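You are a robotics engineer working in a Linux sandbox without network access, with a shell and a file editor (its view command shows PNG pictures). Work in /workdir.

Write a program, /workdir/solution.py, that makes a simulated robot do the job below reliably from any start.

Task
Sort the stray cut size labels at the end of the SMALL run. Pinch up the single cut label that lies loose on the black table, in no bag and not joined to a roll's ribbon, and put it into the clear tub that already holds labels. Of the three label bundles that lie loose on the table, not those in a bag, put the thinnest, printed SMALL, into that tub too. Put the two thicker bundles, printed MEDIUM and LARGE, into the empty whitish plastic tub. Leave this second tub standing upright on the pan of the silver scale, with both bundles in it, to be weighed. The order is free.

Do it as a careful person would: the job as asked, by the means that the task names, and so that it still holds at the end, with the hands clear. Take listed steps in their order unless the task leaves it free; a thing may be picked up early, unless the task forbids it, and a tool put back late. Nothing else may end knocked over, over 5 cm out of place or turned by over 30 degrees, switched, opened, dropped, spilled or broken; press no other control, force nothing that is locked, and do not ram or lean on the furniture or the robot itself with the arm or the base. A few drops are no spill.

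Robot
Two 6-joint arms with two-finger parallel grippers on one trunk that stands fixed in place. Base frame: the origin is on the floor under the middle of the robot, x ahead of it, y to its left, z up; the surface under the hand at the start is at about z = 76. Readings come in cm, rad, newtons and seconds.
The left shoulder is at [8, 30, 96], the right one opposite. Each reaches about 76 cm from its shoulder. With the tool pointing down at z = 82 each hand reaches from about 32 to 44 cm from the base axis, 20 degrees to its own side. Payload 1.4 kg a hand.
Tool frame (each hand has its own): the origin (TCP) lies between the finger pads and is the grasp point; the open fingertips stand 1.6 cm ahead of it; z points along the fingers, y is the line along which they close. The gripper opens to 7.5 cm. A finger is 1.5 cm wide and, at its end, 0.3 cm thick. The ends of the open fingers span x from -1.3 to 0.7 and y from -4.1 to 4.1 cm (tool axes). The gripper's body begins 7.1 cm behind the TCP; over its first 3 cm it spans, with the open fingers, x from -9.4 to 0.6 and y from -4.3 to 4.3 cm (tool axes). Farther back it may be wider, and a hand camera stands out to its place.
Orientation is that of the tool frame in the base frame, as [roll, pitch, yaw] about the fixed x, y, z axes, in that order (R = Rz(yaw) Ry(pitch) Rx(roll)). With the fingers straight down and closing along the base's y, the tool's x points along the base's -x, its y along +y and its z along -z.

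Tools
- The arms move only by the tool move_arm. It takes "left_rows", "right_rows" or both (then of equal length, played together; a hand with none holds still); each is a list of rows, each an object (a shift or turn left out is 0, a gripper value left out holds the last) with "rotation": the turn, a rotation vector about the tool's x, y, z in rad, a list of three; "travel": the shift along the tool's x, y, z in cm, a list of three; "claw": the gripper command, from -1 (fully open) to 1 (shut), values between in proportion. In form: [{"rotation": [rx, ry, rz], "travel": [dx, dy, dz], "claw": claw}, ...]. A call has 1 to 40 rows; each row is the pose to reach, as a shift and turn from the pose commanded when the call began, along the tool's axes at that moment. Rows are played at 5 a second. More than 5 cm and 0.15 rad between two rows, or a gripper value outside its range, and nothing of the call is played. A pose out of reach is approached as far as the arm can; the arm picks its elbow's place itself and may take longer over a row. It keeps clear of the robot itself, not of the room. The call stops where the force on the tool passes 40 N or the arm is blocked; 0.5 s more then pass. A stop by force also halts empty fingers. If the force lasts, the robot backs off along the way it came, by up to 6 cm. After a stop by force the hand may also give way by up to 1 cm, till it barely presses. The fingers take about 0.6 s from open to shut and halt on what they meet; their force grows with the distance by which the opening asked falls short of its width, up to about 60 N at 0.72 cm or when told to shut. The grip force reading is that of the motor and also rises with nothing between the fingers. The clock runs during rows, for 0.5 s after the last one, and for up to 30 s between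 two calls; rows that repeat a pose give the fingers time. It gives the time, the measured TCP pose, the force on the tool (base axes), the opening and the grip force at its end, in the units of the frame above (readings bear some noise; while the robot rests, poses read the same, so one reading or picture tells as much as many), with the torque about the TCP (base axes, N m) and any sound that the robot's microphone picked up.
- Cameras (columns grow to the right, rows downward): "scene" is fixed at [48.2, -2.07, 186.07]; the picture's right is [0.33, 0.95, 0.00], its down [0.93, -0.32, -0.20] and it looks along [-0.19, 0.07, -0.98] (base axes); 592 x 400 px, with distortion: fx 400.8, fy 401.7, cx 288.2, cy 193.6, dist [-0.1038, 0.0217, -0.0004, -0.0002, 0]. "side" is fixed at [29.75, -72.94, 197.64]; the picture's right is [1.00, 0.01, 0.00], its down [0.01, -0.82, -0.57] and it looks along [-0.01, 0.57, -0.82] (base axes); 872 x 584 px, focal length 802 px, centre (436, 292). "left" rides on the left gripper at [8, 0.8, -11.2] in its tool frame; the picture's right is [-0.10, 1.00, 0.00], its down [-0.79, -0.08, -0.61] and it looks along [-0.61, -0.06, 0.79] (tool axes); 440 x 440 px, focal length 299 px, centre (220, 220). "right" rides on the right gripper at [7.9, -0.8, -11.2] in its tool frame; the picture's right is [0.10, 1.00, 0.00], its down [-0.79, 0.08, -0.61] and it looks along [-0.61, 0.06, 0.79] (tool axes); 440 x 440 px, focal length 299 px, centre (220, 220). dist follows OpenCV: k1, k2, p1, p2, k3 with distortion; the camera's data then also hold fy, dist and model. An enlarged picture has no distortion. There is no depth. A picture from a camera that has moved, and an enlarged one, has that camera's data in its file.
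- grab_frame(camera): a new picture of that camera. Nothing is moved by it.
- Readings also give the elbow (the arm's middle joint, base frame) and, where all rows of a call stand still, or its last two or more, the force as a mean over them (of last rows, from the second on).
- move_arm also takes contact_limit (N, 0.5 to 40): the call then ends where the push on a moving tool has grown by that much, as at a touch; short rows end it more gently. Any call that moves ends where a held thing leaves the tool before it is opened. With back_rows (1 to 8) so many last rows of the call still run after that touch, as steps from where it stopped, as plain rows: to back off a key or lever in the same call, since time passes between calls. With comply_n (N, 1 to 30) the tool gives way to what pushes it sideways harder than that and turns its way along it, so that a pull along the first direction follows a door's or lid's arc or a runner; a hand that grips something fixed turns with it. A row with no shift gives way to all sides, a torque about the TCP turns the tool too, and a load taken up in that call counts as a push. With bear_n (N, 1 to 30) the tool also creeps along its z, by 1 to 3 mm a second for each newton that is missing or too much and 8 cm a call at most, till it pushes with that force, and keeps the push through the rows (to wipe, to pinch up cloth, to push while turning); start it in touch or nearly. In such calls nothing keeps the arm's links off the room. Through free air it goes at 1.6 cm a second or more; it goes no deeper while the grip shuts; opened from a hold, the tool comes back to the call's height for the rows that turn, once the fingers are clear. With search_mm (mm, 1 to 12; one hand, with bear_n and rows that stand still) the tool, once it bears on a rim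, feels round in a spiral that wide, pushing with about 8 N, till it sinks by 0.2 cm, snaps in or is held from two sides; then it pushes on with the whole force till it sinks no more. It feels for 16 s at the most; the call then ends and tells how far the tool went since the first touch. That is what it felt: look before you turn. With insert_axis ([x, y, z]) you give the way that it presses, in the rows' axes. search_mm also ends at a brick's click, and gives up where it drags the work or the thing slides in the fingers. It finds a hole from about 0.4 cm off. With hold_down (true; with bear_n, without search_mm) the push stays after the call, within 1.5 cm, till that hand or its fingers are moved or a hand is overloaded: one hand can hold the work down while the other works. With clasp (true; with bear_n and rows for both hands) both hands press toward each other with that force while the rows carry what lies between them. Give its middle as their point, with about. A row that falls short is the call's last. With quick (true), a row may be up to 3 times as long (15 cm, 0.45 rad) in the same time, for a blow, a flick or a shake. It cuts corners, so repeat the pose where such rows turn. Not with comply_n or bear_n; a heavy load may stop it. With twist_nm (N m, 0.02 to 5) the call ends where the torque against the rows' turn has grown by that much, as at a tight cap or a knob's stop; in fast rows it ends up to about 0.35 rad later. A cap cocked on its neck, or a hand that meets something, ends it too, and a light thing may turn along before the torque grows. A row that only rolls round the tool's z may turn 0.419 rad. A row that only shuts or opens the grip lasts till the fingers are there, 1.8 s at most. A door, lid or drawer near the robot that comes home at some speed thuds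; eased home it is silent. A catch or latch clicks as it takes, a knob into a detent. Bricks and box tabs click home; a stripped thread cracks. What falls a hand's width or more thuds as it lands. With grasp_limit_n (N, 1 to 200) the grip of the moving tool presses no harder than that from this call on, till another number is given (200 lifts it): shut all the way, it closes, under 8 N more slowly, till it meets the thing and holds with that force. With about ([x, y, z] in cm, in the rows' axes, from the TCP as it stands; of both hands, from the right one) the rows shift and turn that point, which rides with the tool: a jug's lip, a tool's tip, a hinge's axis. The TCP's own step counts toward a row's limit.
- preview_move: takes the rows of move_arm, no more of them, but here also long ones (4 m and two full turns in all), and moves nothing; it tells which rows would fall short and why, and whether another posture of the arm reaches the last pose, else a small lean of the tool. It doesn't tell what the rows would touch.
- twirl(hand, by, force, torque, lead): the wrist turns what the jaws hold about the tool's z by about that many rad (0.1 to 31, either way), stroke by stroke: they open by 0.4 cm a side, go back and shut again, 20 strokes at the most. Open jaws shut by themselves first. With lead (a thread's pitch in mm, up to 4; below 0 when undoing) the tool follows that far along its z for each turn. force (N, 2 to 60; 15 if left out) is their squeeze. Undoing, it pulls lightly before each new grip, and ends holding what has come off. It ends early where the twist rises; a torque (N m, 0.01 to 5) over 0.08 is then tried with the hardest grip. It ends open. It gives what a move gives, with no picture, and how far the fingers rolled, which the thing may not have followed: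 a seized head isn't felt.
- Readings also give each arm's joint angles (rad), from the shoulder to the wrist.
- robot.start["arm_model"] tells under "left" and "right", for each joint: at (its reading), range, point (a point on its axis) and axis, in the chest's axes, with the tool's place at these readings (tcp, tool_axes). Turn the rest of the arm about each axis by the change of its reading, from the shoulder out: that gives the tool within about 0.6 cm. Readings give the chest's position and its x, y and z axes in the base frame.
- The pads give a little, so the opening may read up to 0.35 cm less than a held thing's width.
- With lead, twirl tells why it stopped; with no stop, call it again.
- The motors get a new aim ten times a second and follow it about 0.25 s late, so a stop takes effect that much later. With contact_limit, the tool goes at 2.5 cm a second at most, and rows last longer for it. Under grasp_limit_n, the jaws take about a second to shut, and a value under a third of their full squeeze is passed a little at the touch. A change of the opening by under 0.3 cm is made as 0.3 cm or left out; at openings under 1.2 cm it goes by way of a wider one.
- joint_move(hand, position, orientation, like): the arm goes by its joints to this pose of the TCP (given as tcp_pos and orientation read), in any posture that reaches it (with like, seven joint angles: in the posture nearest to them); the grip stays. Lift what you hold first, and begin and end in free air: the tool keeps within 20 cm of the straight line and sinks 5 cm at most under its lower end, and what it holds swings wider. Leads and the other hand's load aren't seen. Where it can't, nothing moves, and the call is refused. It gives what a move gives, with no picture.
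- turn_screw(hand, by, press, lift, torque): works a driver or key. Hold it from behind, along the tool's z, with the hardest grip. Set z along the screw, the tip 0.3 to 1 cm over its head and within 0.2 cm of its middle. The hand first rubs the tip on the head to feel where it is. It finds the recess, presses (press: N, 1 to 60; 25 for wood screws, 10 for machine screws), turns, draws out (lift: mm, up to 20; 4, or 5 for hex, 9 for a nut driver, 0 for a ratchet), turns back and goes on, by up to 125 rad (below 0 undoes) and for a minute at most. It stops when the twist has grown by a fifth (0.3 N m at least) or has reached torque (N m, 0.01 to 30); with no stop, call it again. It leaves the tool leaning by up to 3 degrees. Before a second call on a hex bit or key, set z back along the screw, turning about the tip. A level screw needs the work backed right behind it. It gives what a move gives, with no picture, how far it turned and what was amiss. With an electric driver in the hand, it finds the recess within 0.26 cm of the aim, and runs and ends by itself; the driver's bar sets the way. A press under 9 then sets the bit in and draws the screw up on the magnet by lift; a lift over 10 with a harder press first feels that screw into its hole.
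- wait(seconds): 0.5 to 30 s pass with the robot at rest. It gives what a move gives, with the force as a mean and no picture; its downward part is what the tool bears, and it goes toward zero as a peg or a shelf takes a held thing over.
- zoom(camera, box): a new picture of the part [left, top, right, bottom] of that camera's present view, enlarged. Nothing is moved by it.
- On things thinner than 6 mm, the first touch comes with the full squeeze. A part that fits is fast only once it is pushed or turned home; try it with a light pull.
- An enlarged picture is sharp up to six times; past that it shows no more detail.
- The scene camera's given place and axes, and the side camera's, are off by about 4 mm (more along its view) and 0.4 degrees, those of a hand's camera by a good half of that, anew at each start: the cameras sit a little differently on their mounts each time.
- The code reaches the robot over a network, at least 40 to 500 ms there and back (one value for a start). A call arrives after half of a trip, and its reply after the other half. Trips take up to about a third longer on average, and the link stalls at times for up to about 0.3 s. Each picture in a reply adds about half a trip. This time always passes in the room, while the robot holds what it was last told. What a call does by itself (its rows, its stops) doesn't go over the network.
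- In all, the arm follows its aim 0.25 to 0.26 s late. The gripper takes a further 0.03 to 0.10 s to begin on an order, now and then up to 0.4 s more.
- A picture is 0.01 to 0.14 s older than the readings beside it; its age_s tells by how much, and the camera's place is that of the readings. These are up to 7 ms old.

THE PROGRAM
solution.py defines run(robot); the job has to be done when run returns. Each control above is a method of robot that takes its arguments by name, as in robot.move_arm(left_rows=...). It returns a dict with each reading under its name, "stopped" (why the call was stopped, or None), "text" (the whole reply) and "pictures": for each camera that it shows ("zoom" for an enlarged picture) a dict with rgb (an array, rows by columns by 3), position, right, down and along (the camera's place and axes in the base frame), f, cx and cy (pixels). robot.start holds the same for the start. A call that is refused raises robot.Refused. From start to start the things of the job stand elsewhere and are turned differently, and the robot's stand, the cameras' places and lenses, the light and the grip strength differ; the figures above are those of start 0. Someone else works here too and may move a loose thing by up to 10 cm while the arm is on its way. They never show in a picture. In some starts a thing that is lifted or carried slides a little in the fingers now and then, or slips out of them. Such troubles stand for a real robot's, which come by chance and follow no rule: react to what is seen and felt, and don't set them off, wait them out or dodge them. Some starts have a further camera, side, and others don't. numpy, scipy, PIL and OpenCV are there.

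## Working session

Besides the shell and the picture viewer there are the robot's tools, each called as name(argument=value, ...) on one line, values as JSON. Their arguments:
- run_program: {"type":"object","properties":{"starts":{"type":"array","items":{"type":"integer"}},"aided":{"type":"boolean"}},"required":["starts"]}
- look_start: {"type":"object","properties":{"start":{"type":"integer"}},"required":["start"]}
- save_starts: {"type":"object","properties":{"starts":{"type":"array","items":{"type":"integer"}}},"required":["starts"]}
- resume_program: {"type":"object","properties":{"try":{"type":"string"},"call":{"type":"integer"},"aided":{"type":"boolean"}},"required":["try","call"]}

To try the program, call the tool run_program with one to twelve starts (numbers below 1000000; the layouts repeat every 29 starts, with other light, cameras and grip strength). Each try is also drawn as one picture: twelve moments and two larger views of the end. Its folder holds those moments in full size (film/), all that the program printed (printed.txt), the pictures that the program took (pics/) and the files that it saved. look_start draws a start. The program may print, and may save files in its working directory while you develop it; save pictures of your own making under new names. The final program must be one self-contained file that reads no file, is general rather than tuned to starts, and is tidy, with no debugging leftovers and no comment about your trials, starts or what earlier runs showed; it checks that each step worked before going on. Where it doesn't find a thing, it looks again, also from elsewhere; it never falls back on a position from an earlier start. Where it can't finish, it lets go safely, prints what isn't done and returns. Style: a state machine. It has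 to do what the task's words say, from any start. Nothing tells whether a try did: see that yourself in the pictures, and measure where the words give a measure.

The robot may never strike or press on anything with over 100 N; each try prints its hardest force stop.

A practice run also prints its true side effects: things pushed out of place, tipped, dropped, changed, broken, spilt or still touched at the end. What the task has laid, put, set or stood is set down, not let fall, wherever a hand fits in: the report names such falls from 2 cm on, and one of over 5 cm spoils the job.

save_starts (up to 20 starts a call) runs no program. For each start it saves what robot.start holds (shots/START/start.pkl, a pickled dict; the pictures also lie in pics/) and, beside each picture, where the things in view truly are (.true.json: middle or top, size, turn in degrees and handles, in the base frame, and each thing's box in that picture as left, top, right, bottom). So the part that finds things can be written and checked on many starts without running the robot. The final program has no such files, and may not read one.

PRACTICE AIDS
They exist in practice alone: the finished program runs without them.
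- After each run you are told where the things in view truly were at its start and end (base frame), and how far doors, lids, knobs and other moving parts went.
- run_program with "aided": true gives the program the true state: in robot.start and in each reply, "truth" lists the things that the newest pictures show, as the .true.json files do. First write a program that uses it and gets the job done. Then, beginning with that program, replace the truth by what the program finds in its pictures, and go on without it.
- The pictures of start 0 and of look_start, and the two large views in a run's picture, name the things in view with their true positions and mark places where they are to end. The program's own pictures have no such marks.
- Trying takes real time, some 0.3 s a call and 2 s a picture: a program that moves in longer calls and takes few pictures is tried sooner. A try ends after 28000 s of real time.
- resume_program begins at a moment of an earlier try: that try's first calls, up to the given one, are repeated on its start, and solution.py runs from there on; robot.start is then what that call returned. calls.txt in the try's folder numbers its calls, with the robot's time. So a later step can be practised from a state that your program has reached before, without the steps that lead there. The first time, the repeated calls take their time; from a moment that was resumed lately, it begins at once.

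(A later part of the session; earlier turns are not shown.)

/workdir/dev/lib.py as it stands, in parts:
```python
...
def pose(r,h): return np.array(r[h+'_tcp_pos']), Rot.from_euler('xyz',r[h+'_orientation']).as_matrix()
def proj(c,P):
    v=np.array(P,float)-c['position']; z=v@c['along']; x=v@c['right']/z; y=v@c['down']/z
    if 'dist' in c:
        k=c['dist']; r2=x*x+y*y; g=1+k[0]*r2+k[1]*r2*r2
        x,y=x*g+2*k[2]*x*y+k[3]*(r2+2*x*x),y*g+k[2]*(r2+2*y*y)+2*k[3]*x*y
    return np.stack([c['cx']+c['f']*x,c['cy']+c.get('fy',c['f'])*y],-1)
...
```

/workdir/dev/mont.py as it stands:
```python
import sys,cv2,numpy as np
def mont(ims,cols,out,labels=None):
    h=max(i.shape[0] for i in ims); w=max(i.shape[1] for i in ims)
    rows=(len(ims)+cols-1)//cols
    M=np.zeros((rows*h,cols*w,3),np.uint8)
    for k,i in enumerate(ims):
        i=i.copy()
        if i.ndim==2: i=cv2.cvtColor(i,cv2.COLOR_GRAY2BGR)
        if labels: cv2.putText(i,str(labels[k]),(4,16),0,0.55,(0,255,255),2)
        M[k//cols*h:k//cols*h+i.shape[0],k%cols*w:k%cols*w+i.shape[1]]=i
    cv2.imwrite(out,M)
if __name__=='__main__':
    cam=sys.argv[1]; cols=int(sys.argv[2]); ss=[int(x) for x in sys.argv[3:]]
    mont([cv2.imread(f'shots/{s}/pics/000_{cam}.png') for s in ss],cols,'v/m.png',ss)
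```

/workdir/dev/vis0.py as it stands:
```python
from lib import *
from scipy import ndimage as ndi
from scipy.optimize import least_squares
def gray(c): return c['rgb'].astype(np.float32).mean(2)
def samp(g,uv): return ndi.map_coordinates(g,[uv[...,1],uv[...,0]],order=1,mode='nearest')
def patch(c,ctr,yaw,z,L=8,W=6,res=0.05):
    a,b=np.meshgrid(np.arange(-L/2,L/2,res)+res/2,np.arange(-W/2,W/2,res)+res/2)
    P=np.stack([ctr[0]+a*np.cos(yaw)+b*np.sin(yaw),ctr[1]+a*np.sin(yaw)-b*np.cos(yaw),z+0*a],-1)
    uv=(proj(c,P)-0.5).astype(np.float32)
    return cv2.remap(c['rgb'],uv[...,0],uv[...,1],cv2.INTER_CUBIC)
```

View /workdir/v/m.png

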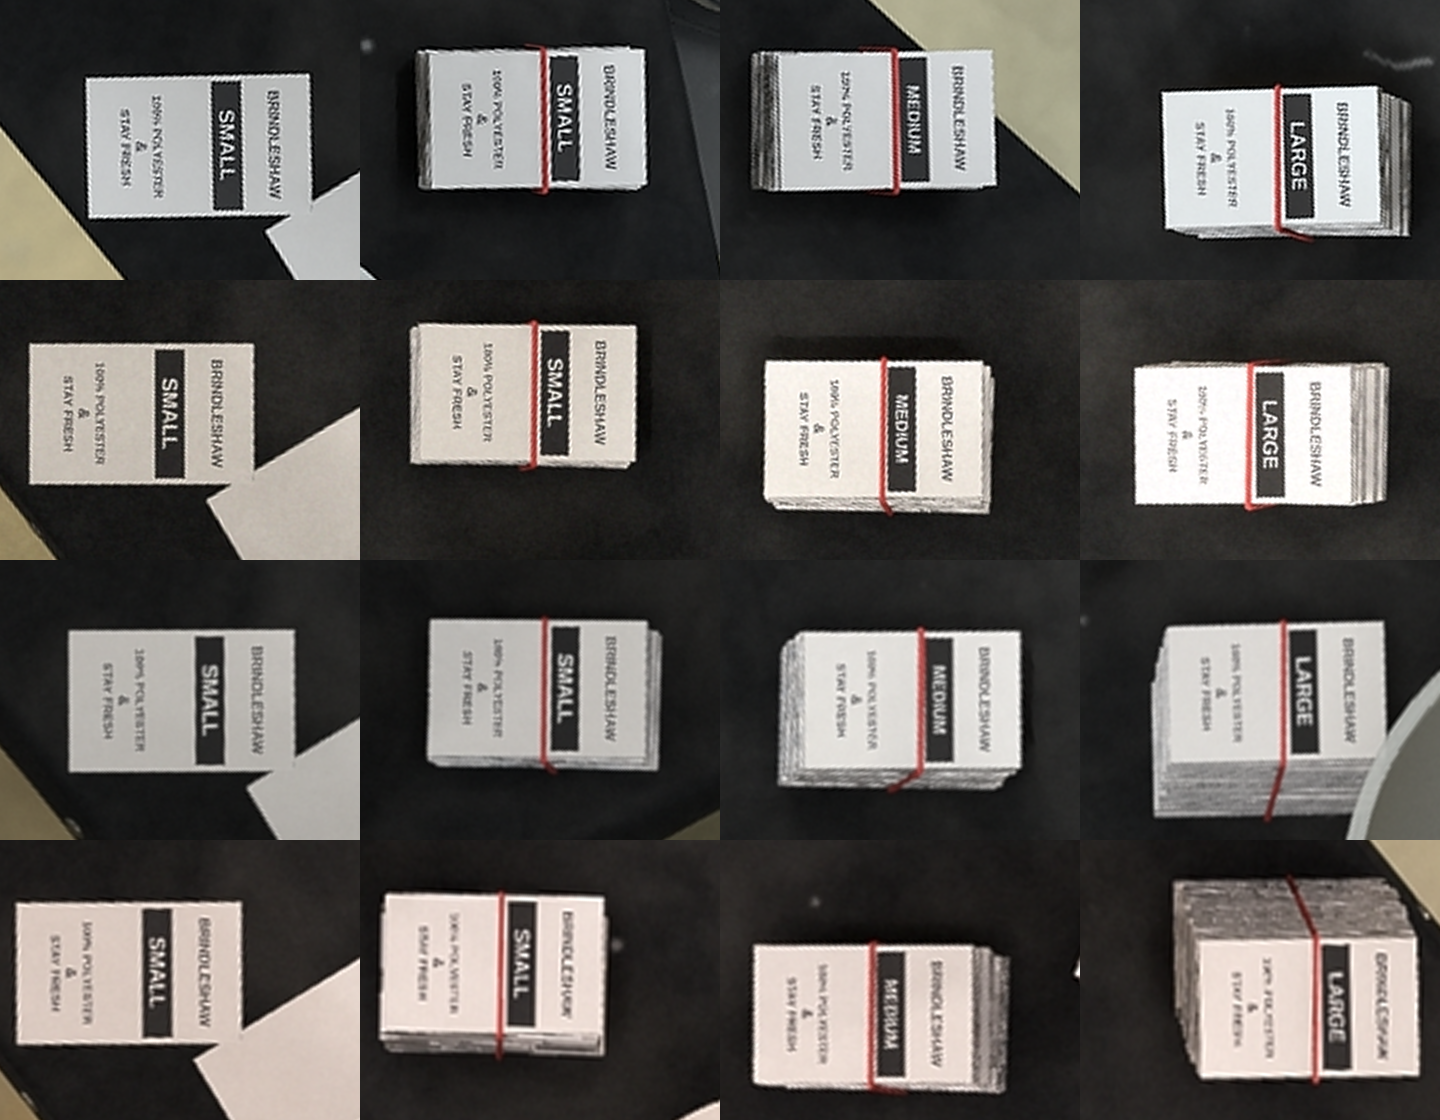

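```bash
cd /workdir; mkdir -p src; cat > src/p1_geometry.py <<'E'
import cv2
import numpy as np
from scipy import ndimage
from scipy.spatial.transform import Rotation

UP = np.array([0.0, 0.0, 1.0])
TABLE = 76.0
LABEL_LENGTH, LABEL_WIDTH = 5.6, 3.5
BAR_FROM, BAR_TO, BAR_HALF = 0.33, 1.05, 1.58
TUB_HEIGHT, TUB_RIM, TUB_BORE, TUB_FOOT = 11.8, 7.1, 6.75, 6.15


def turn(vector):
    """Rotation matrix of a rotation vector."""
    return cv2.Rodrigues(np.asarray(vector, float))[0]


def turn_vector(matrix):
    return Rotation.from_matrix(matrix).as_rotvec()


def heading(angle):
    return np.array([np.cos(angle), np.sin(angle), 0.0])


def finger_corners(opening, side):
    """Corners of one finger in the tool frame."""
    profile = [(0.7, 1.6, 0.35), (-1.3, 1.6, 0.35), (0.7, -5.9, 2.4), (-5.7, -4.0, 1.8),
               (-9.4, -5.9, 2.4), (-9.4, -7.0, 2.4), (0.7, -7.0, 2.4)]
    return np.array([(x, side * (opening / 2 + y), z) for x, z, thick in profile for y in (0, thick)])


class View:
    """A picture and its camera. A hand camera's view also knows the tool that carries it."""

    def __init__(self, picture, tool=None, opening=None):
        self.rgb = picture["rgb"].astype(np.float32)
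        self.grey = self.rgb.mean(axis=2)
        self.position = np.array(picture["position"], float)
        self.axes = np.array([picture["right"], picture["down"], picture["along"]], float)
        self.focal = np.array([picture["f"], picture.get("fy", picture["f"])], float)
        self.centre = np.array([picture["cx"], picture["cy"]], float) - 0.5
        self.distortion = picture.get("dist")
        self.tool, self.opening = tool, opening
        self.read = self.position, self.axes
        self.open = np.ones(self.grey.shape, np.uint8)
        if tool is not None:
            self.mask_fingers()

    def mask_fingers(self):
        tcp, axes = self.tool
        body = np.array([(x, y, z) for x in (0.7, -9.4) for y in (-7, 7) for z in (-6.3, -11)])
        for part in (finger_corners(self.opening, -1), finger_corners(self.opening, 1), body):
            outline = cv2.convexHull(self.project(tcp + part @ axes.T).astype(np.int32))
            cv2.fillConvexPoly(self.open, outline, 0)
        self.open = cv2.erode(self.open, np.ones((9, 9), np.uint8))

    def correct(self, twist, rise):
        """Put the camera where it is if the hand is twisted (tool axes) and higher than read."""
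        tcp, axes = self.tool
        rotation = turn(axes @ twist)
        self.position = tcp + rise * UP + rotation @ (self.read[0] - tcp)
        self.axes = self.read[1] @ rotation.T

    def project(self, points):
        local = (np.asarray(points, float) - self.position) @ self.axes.T
        flat = local[..., :2] / np.maximum(local[..., 2:], 0.5)
        if self.distortion is not None:
            k1, k2, p1, p2 = self.distortion[:4]
            x, y = flat[..., 0], flat[..., 1]
            r2 = x * x + y * y
            gain = 1 + k1 * r2 + k2 * r2 * r2
            flat = np.stack([x * gain + 2 * p1 * x * y + p2 * (r2 + 2 * x * x),
                             y * gain + p1 * (r2 + 2 * y * y) + 2 * p2 * x * y], axis=-1)
        return flat * self.focal + self.centre

    def sample(self, image, pixels, outside=0):
        pixels = pixels.astype(np.float32)
        grid = pixels if pixels.ndim == 3 else pixels[None]
        values = cv2.remap(image, grid, None, cv2.INTER_LINEAR, borderValue=outside)
        return values if pixels.ndim == 3 else values[0]

    def sees(self, pixels):
        return self.sample(self.open, pixels) > 0

    def pixel_size(self, point):
        return np.linalg.norm(point - self.position) / self.focal[0]
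E
cat > dev/fit0.py <<'E'
import sys; sys.path.insert(0,'/workdir/dev'); sys.path.insert(0,'/workdir/src')
from p1_geometry import *
from lib import pose,pickle
from scipy.optimize import least_squares
def seg(a,b,inside,step=0.25):
    a,b=np.array(a,float),np.array(b,float); n=max(2,int(np.linalg.norm(b-a)/step)); t=np.linspace(0.08,0.92,n)[:,None]
    P=a+(b-a)*t; return P,np.tile((b-a)/np.linalg.norm(b-a),(n,1)),np.tile(np.array(inside,float),(n,1))
def box_edges(th,eye):
    L,W=2.8,1.75; E=[]
    E.append(seg((1.05,-1.58,th),(1.05,1.58,th),(1,0,0)))
    if th==0: E.append(seg((0.33,-1.58,th),(0.33,1.58,th),(-1,0,0)))
    cs=[(L,-W),(L,W),(-L,W),(-L,-W)]; ns=[(1,0),(0,1),(-1,0),(0,-1)]
    for i in range(4):
        a,b=cs[i],cs[(i+1)%4]; vis=np.dot(eye[:2]-a,ns[i])>0
        z=0 if vis else th
        E.append(seg((*a,z),(*b,z),(-ns[i][0],-ns[i][1],0)))
    return [np.vstack(e) for e in zip(*E)]
def place(E,c,yaw):
    R=turn([0,0,yaw]); return E[0]@R.T+c,E[1]@R.T,E[2]@R.T
def ring(c,r,z,sg):
    t=np.linspace(0,2*np.pi,90,endpoint=False); u=np.c_[np.cos(t),np.sin(t),0*t]
    return u*r+[c[0],c[1],z],np.c_[-u[:,1],u[:,0],0*t],u*sg
def measure(v,P,T,N,rng):
    u=v.project(P); t=v.project(P+0.05*T)-u; t/=np.linalg.norm(t,axis=1)[:,None]; n=np.c_[-t[:,1],t[:,0]]
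    n*=np.sign(((v.project(P+0.05*N)-u)*n).sum(1))[:,None]
    o=np.arange(-rng-1.5,rng+1.6,0.5); px=u[:,None]+o[None,:,None]*n[:,None]
    pr=sum(v.sample(v.grey,px+k*t[:,None]) for k in(-1.5,0,1.5))/3
    g=ndimage.gaussian_filter1d(pr,1.5,axis=1,order=1)[:,3:-3]*2; o=o[3:-3]
    k=np.argmax(g*np.exp(-0.5*(o/rng)**2),1); i=np.arange(len(k)); kk=np.clip(k,1,len(o)-2)
    a,b,c=g[i,kk-1],g[i,kk],g[i,kk+1]; d=o[kk]+0.5*np.clip(0.5*(a-c)/np.minimum(a-2*b+c,-1e-6),-1,1)
    ok=v.sees(px).all(1)&(b>3)
    return ok,u+n*d[:,None],n
if __name__=='__main__':
  from mont import mont
  for s in map(int,sys.argv[1:]):
    S,T,out=pickle.load(open(f'runs/005_start{s}/out.pkl','rb')); ims=[]; x=np.zeros(6)
    for name,c,r in out:
        if r is None: continue
        h=r['hand']; v=View(c,pose(r,h),r[h+'_opening']); E=[]
        for k in ('single','SMALL','MEDIUM','LARGE'):
            t=T[k]; yaw=np.radians(-38.6 if k=='single' else t['yaw']+90); th=0 if k=='single' else t['size'][2]; ctr=np.r_[t['centre'][:2],76.02]
            if np.linalg.norm(ctr-v.position)<35: E.append(place(box_edges(th,turn([0,0,-yaw])@(v.position-ctr)),ctr,yaw))
        for k in ('label tub','spare'):
            if np.linalg.norm(T[k]['centre']-v.position)<38: E+= [ring(T[k]['centre'],7.1,87.8,-1),ring(T[k]['centre'],6.75,87.8,1)]
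        P,Tn,N=[np.vstack(e) for e in zip(*E)]
        def setx(x): v.correct(x[:3],0); v.position=v.position+x[3:]
        best=None
        for trial in range(25):
            y=x.copy() if trial==0 else np.r_[np.random.randn(3)*0.04,0,0,0]
            for rng in (14,10,7,5,3,2,2):
                setx(y); ok,q,n=measure(v,P,Tn,N,rng)
                def res(y): setx(y); return np.r_[((v.project(P[ok])-q[ok])*n[ok]).sum(1),y[3:]/1.0]
                y=least_squares(res,y,loss='cauchy',f_scale=rng/4,max_nfev=6).x
            setx(y); ok,q,n=measure(v,P,Tn,N,4); sc=(np.abs(res(y)[:-3])<0.8).sum()
            if best is None or sc>best[0]: best=(sc,y,ok.sum())
        x=best[1]; setx(x); R=v.tool[1]
        print(s,h,'%-9s'%name,best[0],best[2],'tool',np.round(np.degrees(x[:3]),1),'world',np.round(np.degrees(R@x[:3]),1),'eps',np.round(x[3:],2),'q',np.round(np.array(r[h+'_joint angles'])[[0,1,3,4,5,6]],2))
        im=(c['rgb'][...,::-1]*(0.6+0.4*v.open[...,None])).astype(np.uint8).copy()
        for u in v.project(P): 
            if abs(u).max()<1e3: cv2.circle(im,(int(round(u[0])),int(round(u[1]))),1,(0,0,255),-1)
        ims.append(im)
    mont([ims[i] for i in (1,3,5,8,11,12,13,16)],4,'v/m.png')
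E
time python3 dev/fit0.py 2 19 0
```

```text
2 right single    116 116 tool [1.5 0.5 0.9] world [-1.4 -0.8 -0.9] eps [ 0.01  0.67 -0.13] q [ 0.27  0.12  1.84  1.18  1.57 -0.62]
2 right single    95 95 tool [0.6 0.2 0.6] world [-0.5 -0.4 -0.6] eps [ 0.08  0.22 -0.13] q [ 0.28  0.21  2.02  0.9   1.57 -0.61]
2 right single    95 96 tool [ 0.6 -0.4  0.7] world [-0.  -0.8 -0.7] eps [ 0.05  0.11 -0.04] q [ 0.28  0.34  2.16  0.64  1.57 -0.61]
2 right single    112 115 tool [ 0.6 -1.4  0.5] world [-0.1 -1.6 -0.5] eps [-0.11  0.43 -0.15] q [ 0.22  0.19  1.81  1.16  1.57 -0.13]
2 right label tub 120 168 tool [-0.8 -0.6 -1.6] world [ 0.5 -0.6  1.7] eps [ 0.39  0.03 -0.37] q [ 0.13  0.38  1.21  1.33  1.57 -0.02]
2 right label tub 123 177 tool [-0.1 -0.6  0.2] world [ 0.3 -0.5 -0.1] eps [ 0.25  0.01 -0.23] q [ 0.13  0.38  1.48  0.86  1.57 -0.  ]
2 right label tub 99 141 tool [-3.9 -0.7 -7.8] world [ 0.4 -0.6  8.8] eps [ 0.1   0.04 -0.18] q [ 0.13  0.52  1.4   0.8   1.57 -0.  ]
2 right SMALL     40 59 tool [ 0.3 -0.8 -1. ] world [-0.  -0.9  0.9] eps [ 0.2  -0.11 -0.7 ] q [0.61 0.29 1.5  1.18 1.58 0.08]
2 right SMALL     82 84 tool [ 0.8 -0.8  0.2] world [ 0.2 -1.1 -0.4] eps [-0.56 -0.07  0.4 ] q [0.92 0.55 1.19 1.2  1.58 0.05]
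2 left SMALL     205 228 tool [-2.3  3.4  1. ] world [ 4.   1.1 -0.5] eps [ 0.98  1.21 -0.17] q [0.75 0.27 1.54 1.15 1.58 0.06]
2 left SMALL     166 189 tool [-3.   2.7  1.2] world [ 4.2  0.1 -0.7] eps [ 0.54  1.06 -0.15] q [0.75 0.34 1.68 0.94 1.58 0.05]
2 left MEDIUM    224 274 tool [-3.2  2.8  1.4] world [ 3.8  2.1 -0.9] eps [ 0.7   0.85 -0.19] q [0.52 0.15 1.71 1.14 1.62 0.33]
2 left MEDIUM    225 267 tool [-3.4  3.1  1. ] world [ 4.   2.5 -0.3] eps [ 0.69  0.71 -0.17] q [0.5  0.17 1.87 0.92 1.63 0.33]
2 left LARGE     102 136 tool [-1.6  2.8  2.1] world [ 0.9  3.3 -1.8] eps [0.04 0.46 0.05] q [-0.13  0.04  1.81  1.13  1.62  0.22]
2 left LARGE     99 105 tool [-0.4  1.4  1.3] world [ 0.1  1.5 -1.2] eps [-0.58  0.46  0.3 ] q [-0.13  0.09  1.95  0.92  1.6   0.22]
2 left spare     89 148 tool [-3.7  1.3 -3.5] world [3.1 0.8 4.2] eps [ 0.27 -0.02 -0.8 ] q [0.36 0.24 1.43 1.26 1.6  0.19]
2 left spare     100 163 tool [-5.1  2.8 -3.2] world [3.7 2.2 5.1] eps [ 0.52  0.02 -0.94] q [0.35 0.24 1.65 0.83 1.64 0.16]
2 left spare     77 138 tool [-6.   3.3 -5.5] world [3.7 2.6 7.5] eps [ 0.3   0.24 -0.76] q [0.31 0.39 1.59 0.74 1.63 0.12]
19 right single    113 114 tool [ 0.2  0.1 -1.5] world [-0.2 -0.1  1.5] eps [ 0.44  0.51 -0.41] q [ 0.27  0.12  1.86  1.16  1.57 -0.61]
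19 right single    95 95 tool [ 0.  -0.8 -1.9] world [ 0.6 -0.5  1.9] eps [ 0.24  0.14 -0.5 ] q [ 0.28  0.22  2.02  0.89  1.57 -0.61]
19 right single    95 95 tool [-0.  -1.2 -1.8] world [ 1.  -0.7  1.8] eps [ 0.19 -0.06 -0.36] q [ 0.29  0.35  2.15  0.65  1.57 -0.61]
19 right single    117 117 tool [-0.1 -1.7 -1.7] world [ 0.7 -1.5  1.7] eps [-0.07  0.26 -0.39] q [ 0.2   0.17  1.83  1.16  1.57 -0.15]
19 right label tub 122 162 tool [-1.5 -1.3 -2.7] world [ 1.  -1.2  2.9] eps [ 0.31  0.02 -0.63] q [ 0.13  0.37  1.22  1.33  1.57 -0.01]
19 right label tub 134 177 tool [ 3.1 -1.3  6.4] world [ 0.1 -1.3 -7.1] eps [ 0.27  0.46 -0.46] q [0.14 0.38 1.46 0.86 1.57 0.  ]
19 right label tub 101 142 tool [ 3.3 -1.5  7. ] world [ 0.1 -1.4 -7.8] eps [ 0.11 -0.01 -0.44] q [ 0.13  0.52  1.4   0.8   1.57 -0.  ]
19 right SMALL     44 53 tool [-0.8 -1.3 -2.8] world [ 1.  -1.   2.9] eps [ 0.43 -0.23 -0.96] q [0.6  0.3  1.5  1.18 1.58 0.08]
19 right SMALL     131 171 tool [-0.6 -0.1 -2.1] world [0.3 0.1 2.2] eps [ 0.12  0.25 -0.59] q [0.99 0.66 1.02 1.27 1.6  0.12]
19 left SMALL     193 216 tool [-2.   1.7  1.2] world [ 2.8 -0.1 -0.8] eps [0.31 1.1  0.01] q [0.72 0.15 1.67 1.13 1.57 0.03]
19 left SMALL     145 181 tool [-2.3  1.4  1.5] world [ 2.8 -0.6 -1. ] eps [ 0.12  0.97 -0.02] q [0.7  0.22 1.84 0.9  1.57 0.  ]
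19 left MEDIUM    213 294 tool [-2.5  2.3  0.7] world [ 2.9  1.8 -0.4] eps [0.28 0.6  0.09] q [0.46 0.06 1.81 1.13 1.61 0.27]
19 left MEDIUM    170 243 tool [-2.5  2.2  0.5] world [ 2.9  1.8 -0.1] eps [0.16 0.6  0.06] q [0.44 0.1  1.95 0.9  1.62 0.27]
19 left LARGE     143 183 tool [-2.7  2.5  2.6] world [ 2.1  3.4 -2. ] eps [0.34 0.03 0.13] q [0.02 0.41 1.34 1.23 1.64 0.35]
19 left LARGE     116 146 tool [-2.1  1.9  2.1] world [ 1.6  2.7 -1.6] eps [-0.16  0.09  0.34] q [0.01 0.44 1.49 1.03 1.64 0.36]
19 left spare     123 189 tool [-2.5  2.2  0.3] world [2.8 1.8 0.1] eps [ 0.4   0.44 -0.35] q [0.35 0.27 1.44 1.26 1.61 0.18]
19 left spare     138 216 tool [-2.6  2.   0.7] world [3.  1.5 0.4] eps [ 0.27  0.49 -0.68] q [0.35 0.23 1.66 0.82 1.63 0.16]
19 left spare     115 167 tool [-2.2  1.8  0.8] world [2.6 1.3 0.2] eps [ 0.1   0.29 -0.62] q [0.33 0.36 1.59 0.75 1.63 0.13]
0 right single    114 114 tool [ 2.3  4.3 -1. ] world [-4.8  1.   1. ] eps [ 0.46  0.03 -0.3 ] q [ 0.32 -0.05  2.03  1.17  1.57 -0.56]
0 right single    96 96 tool [ 1.7  3.8 -1. ] world [-4.1  1.   1. ] eps [ 0.51 -0.3  -0.23] q [ 0.33  0.04  2.21  0.87  1.57 -0.56]
0 right single    95 95 tool [ 1.4  3.6 -1.2] world [-3.7  1.1  1.2] eps [ 0.56 -0.44 -0.19] q [ 0.34  0.19  2.36  0.6   1.57 -0.56]
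0 right single    111 111 tool [ 3.4  2.  -1.2] world [-3.8  0.6  1.2] eps [ 0.32 -0.23 -0.31] q [ 0.26 -0.01  2.03  1.14  1.57 -0.1 ]
0 right label tub 117 161 tool [ 3.   1.3 -1.3] world [-3.3  0.8  0.6] eps [ 0.34  0.02 -1.  ] q [0.15 0.18 1.47 1.27 1.57 0.01]
0 right label tub 113 163 tool [3.8 2.5 1.7] world [-3.   2.1 -3.1] eps [ 0.55  0.   -0.96] q [0.15 0.18 1.73 0.8  1.58 0.02]
0 right label tub 92 138 tool [3.5 2.4 1.2] world [-3.   2.  -2.6] eps [ 0.42 -0.07 -0.87] q [0.14 0.32 1.67 0.71 1.58 0.01]
0 right SMALL     63 85 tool [ 2.7  1.9 -4.2] world [-3.9 -0.1  3.6] eps [ 0.54 -1.21 -1.09] q [0.6  0.28 1.5  1.18 1.59 0.08]
0 right SMALL     139 155 tool [ 4.2  2.6 -1. ] world [-4.8 -1.6  0.3] eps [ 0.92 -0.47 -0.51] q [1.07 0.53 1.26 1.18 1.6  0.19]
0 left SMALL     123 144 tool [-1.3  2.6  3. ] world [ 3.   0.8 -2.8] eps [0.7  1.   0.05] q [0.84 0.06 1.8  1.11 1.6  0.14]
0 left SMALL     102 114 tool [-1.3  2.2  3.1] world [ 2.9  0.5 -2.8] eps [0.57 0.95 0.04] q [0.82 0.13 1.94 0.88 1.59 0.11]
0 left MEDIUM    146 189 tool [-0.5  3.3  3.7] world [ 1.7  3.  -3.5] eps [0.35 0.43 0.13] q [ 0.3  -0.33  2.12  1.17  1.6   0.12]
0 left MEDIUM    203 253 tool [-0.6  2.7  3.2] world [ 1.6  2.4 -3.1] eps [ 0.18  0.34 -0.01] q [ 0.28 -0.29  2.31  0.94  1.59  0.1 ]
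0 left LARGE     140 177 tool [-1.3  3.2  3.7] world [ 0.7  3.7 -3.4] eps [ 0.15 -0.1  -0.03] q [-0.01  0.    1.84  1.14  1.63  0.32]
0 left LARGE     125 148 tool [-0.8  3.4  4.2] world [ 0.3  3.7 -4. ] eps [0.03 0.01 0.02] q [-0.02  0.08  1.97  0.92  1.63  0.33]
0 left spare     100 145 tool [-1.9  1.1 -2.2] world [1.6 0.9 2.5] eps [ 0.23 -0.03 -0.71] q [0.5  0.04 1.67 1.23 1.63 0.33]
0 left spare     115 165 tool [-5.8  2.8 -7.3] world [2.7 2.4 9. ] eps [ 0.5   0.03 -0.76] q [0.5  0.04 1.87 0.82 1.7  0.3 ]
0 left spare     77 132 tool [-3.3  2.9 -2. ] world [2.6 2.4 3.2] eps [ 0.27  0.54 -0.64] q [0.45 0.18 1.85 0.7  1.69 0.24]
real	0m37.485s
user	0m37.468s
sys	0m0.107s
```

View /workdir/v/m.png

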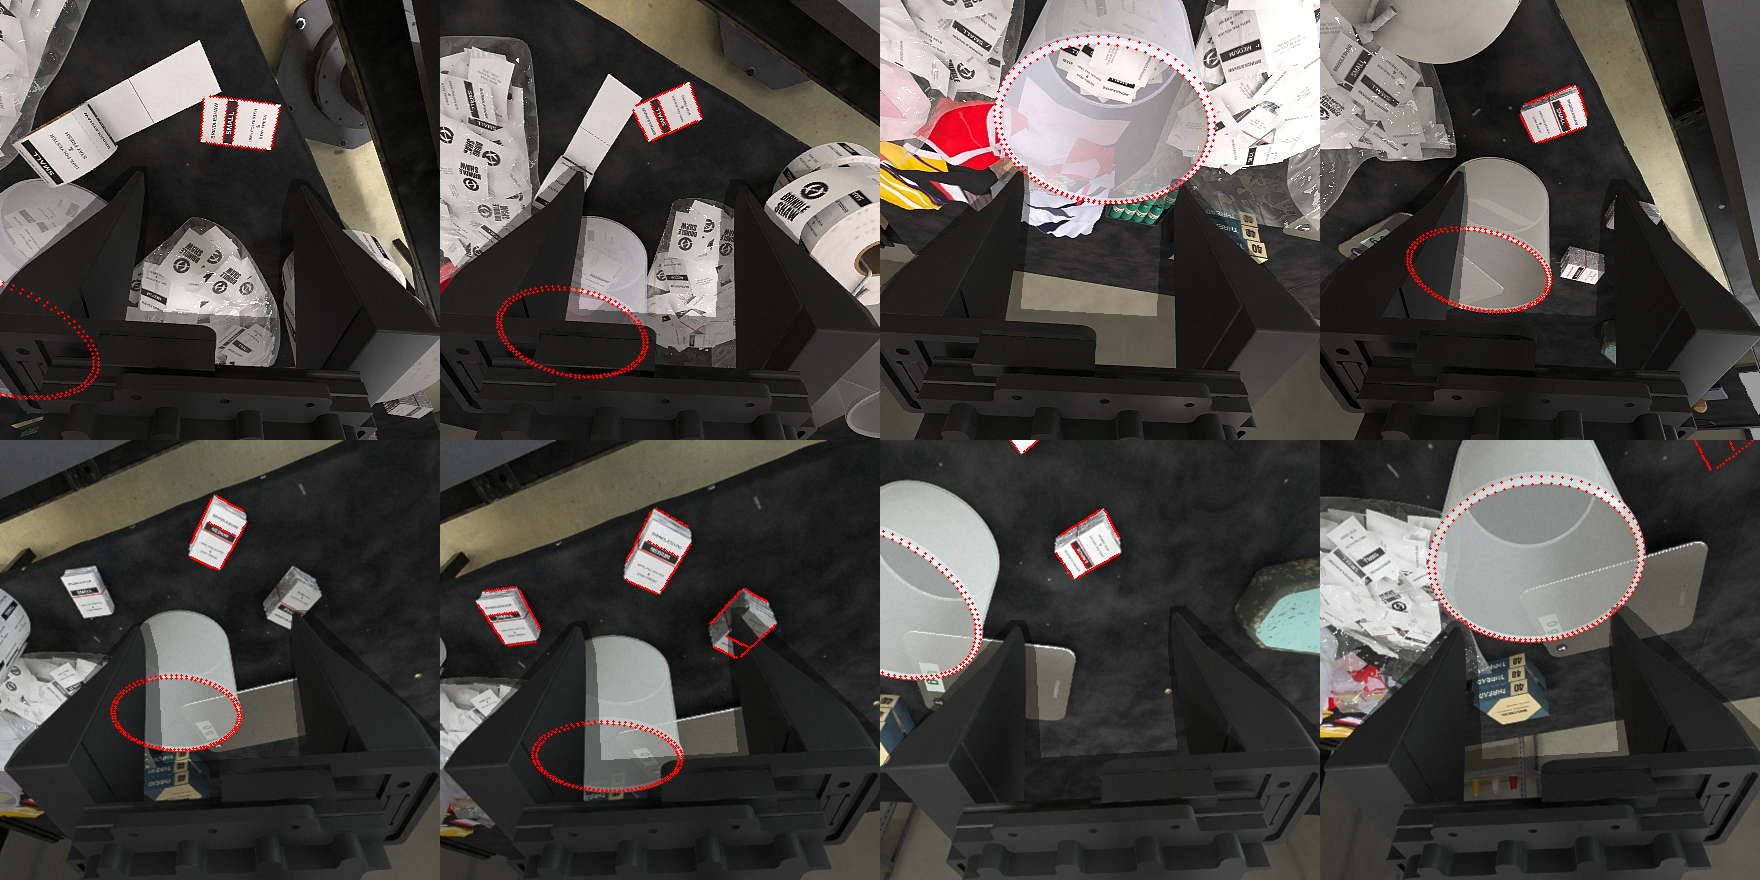

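```bash
cd /workdir; python3 - <<'E'
import sys; sys.path.insert(0,'dev')
from vis0 import *
from mont import *
ims=[]
for s in (0,2,19,23):
    S,T,out=pickle.load(open(f'runs/005_start{s}/out.pkl','rb'))
    d={n:c for n,c,r in out if r is None}
    ims.append(patch(d['zscale'],T['scale']['top'],0,77.8,24,28,0.0625)[...,::-1])
    # ring radii
    c=d['zlabel tub']; C=np.array(T['label tub']['centre'][:2]); g=c['rgb'].astype(np.float32)
    t=np.linspace(0,2*np.pi,180,endpoint=False); rr=np.arange(6.2,7.8,0.025)
    def prof(C):
        P=np.stack([C[0]+rr[None]*np.cos(t)[:,None],C[1]+rr[None]*np.sin(t)[:,None],87.8+0*rr[None]*t[:,None]],-1); uv=(proj(c,P)-.5).astype(np.float32)
        return np.median(np.linalg.norm(np.diff(cv2.remap(g,uv,None,cv2.INTER_LINEAR),axis=1),axis=2),axis=0)
    from scipy.optimize import minimize
    b=max(((prof(C+[a,b])**2).sum(),a,b) for a in np.arange(-1.5,1.5,.1) for b in np.arange(-1.5,1.5,.1))
    o=minimize(lambda x:-(prof(C+x)**2).sum(),b[1:],method='Nelder-Mead').x
    p=prof(C+o); print(s,o.round(2),[(round(rr[i]+.0125,3),round(float(p[i]),1)) for i in range(1,len(p)-1) if p[i]>p[i-1] and p[i]>=p[i+1] and p[i]>1.5])
for s in (0,2,19,23):
    S,T,out=pickle.load(open(f'runs/005_start{s}/out.pkl','rb'))
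    ims.append(patch(out[0][1],np.array(T['single']['centre'])+[0,18,0],0,86.5,24,28,0.0625)[...,::-1])
mont(ims,4,'v/m.png')
E
```

```text
0 [ 0.28 -0.26] [(np.float64(6.863), 25.8), (np.float64(7.088), 3.6), (np.float64(7.188), 6.3), (np.float64(7.288), 30.9), (np.float64(7.388), 6.2)]
2 [-0.6   0.47] [(np.float64(6.888), 14.0), (np.float64(6.988), 2.9), (np.float64(7.113), 2.7), (np.float64(7.288), 11.8)]
19 [ 0.12 -0.2 ] [(np.float64(6.888), 14.8), (np.float64(7.113), 2.0), (np.float64(7.313), 26.9)]
23 [-0.72  0.67] [(np.float64(6.913), 13.9), (np.float64(7.338), 29.4)]
```

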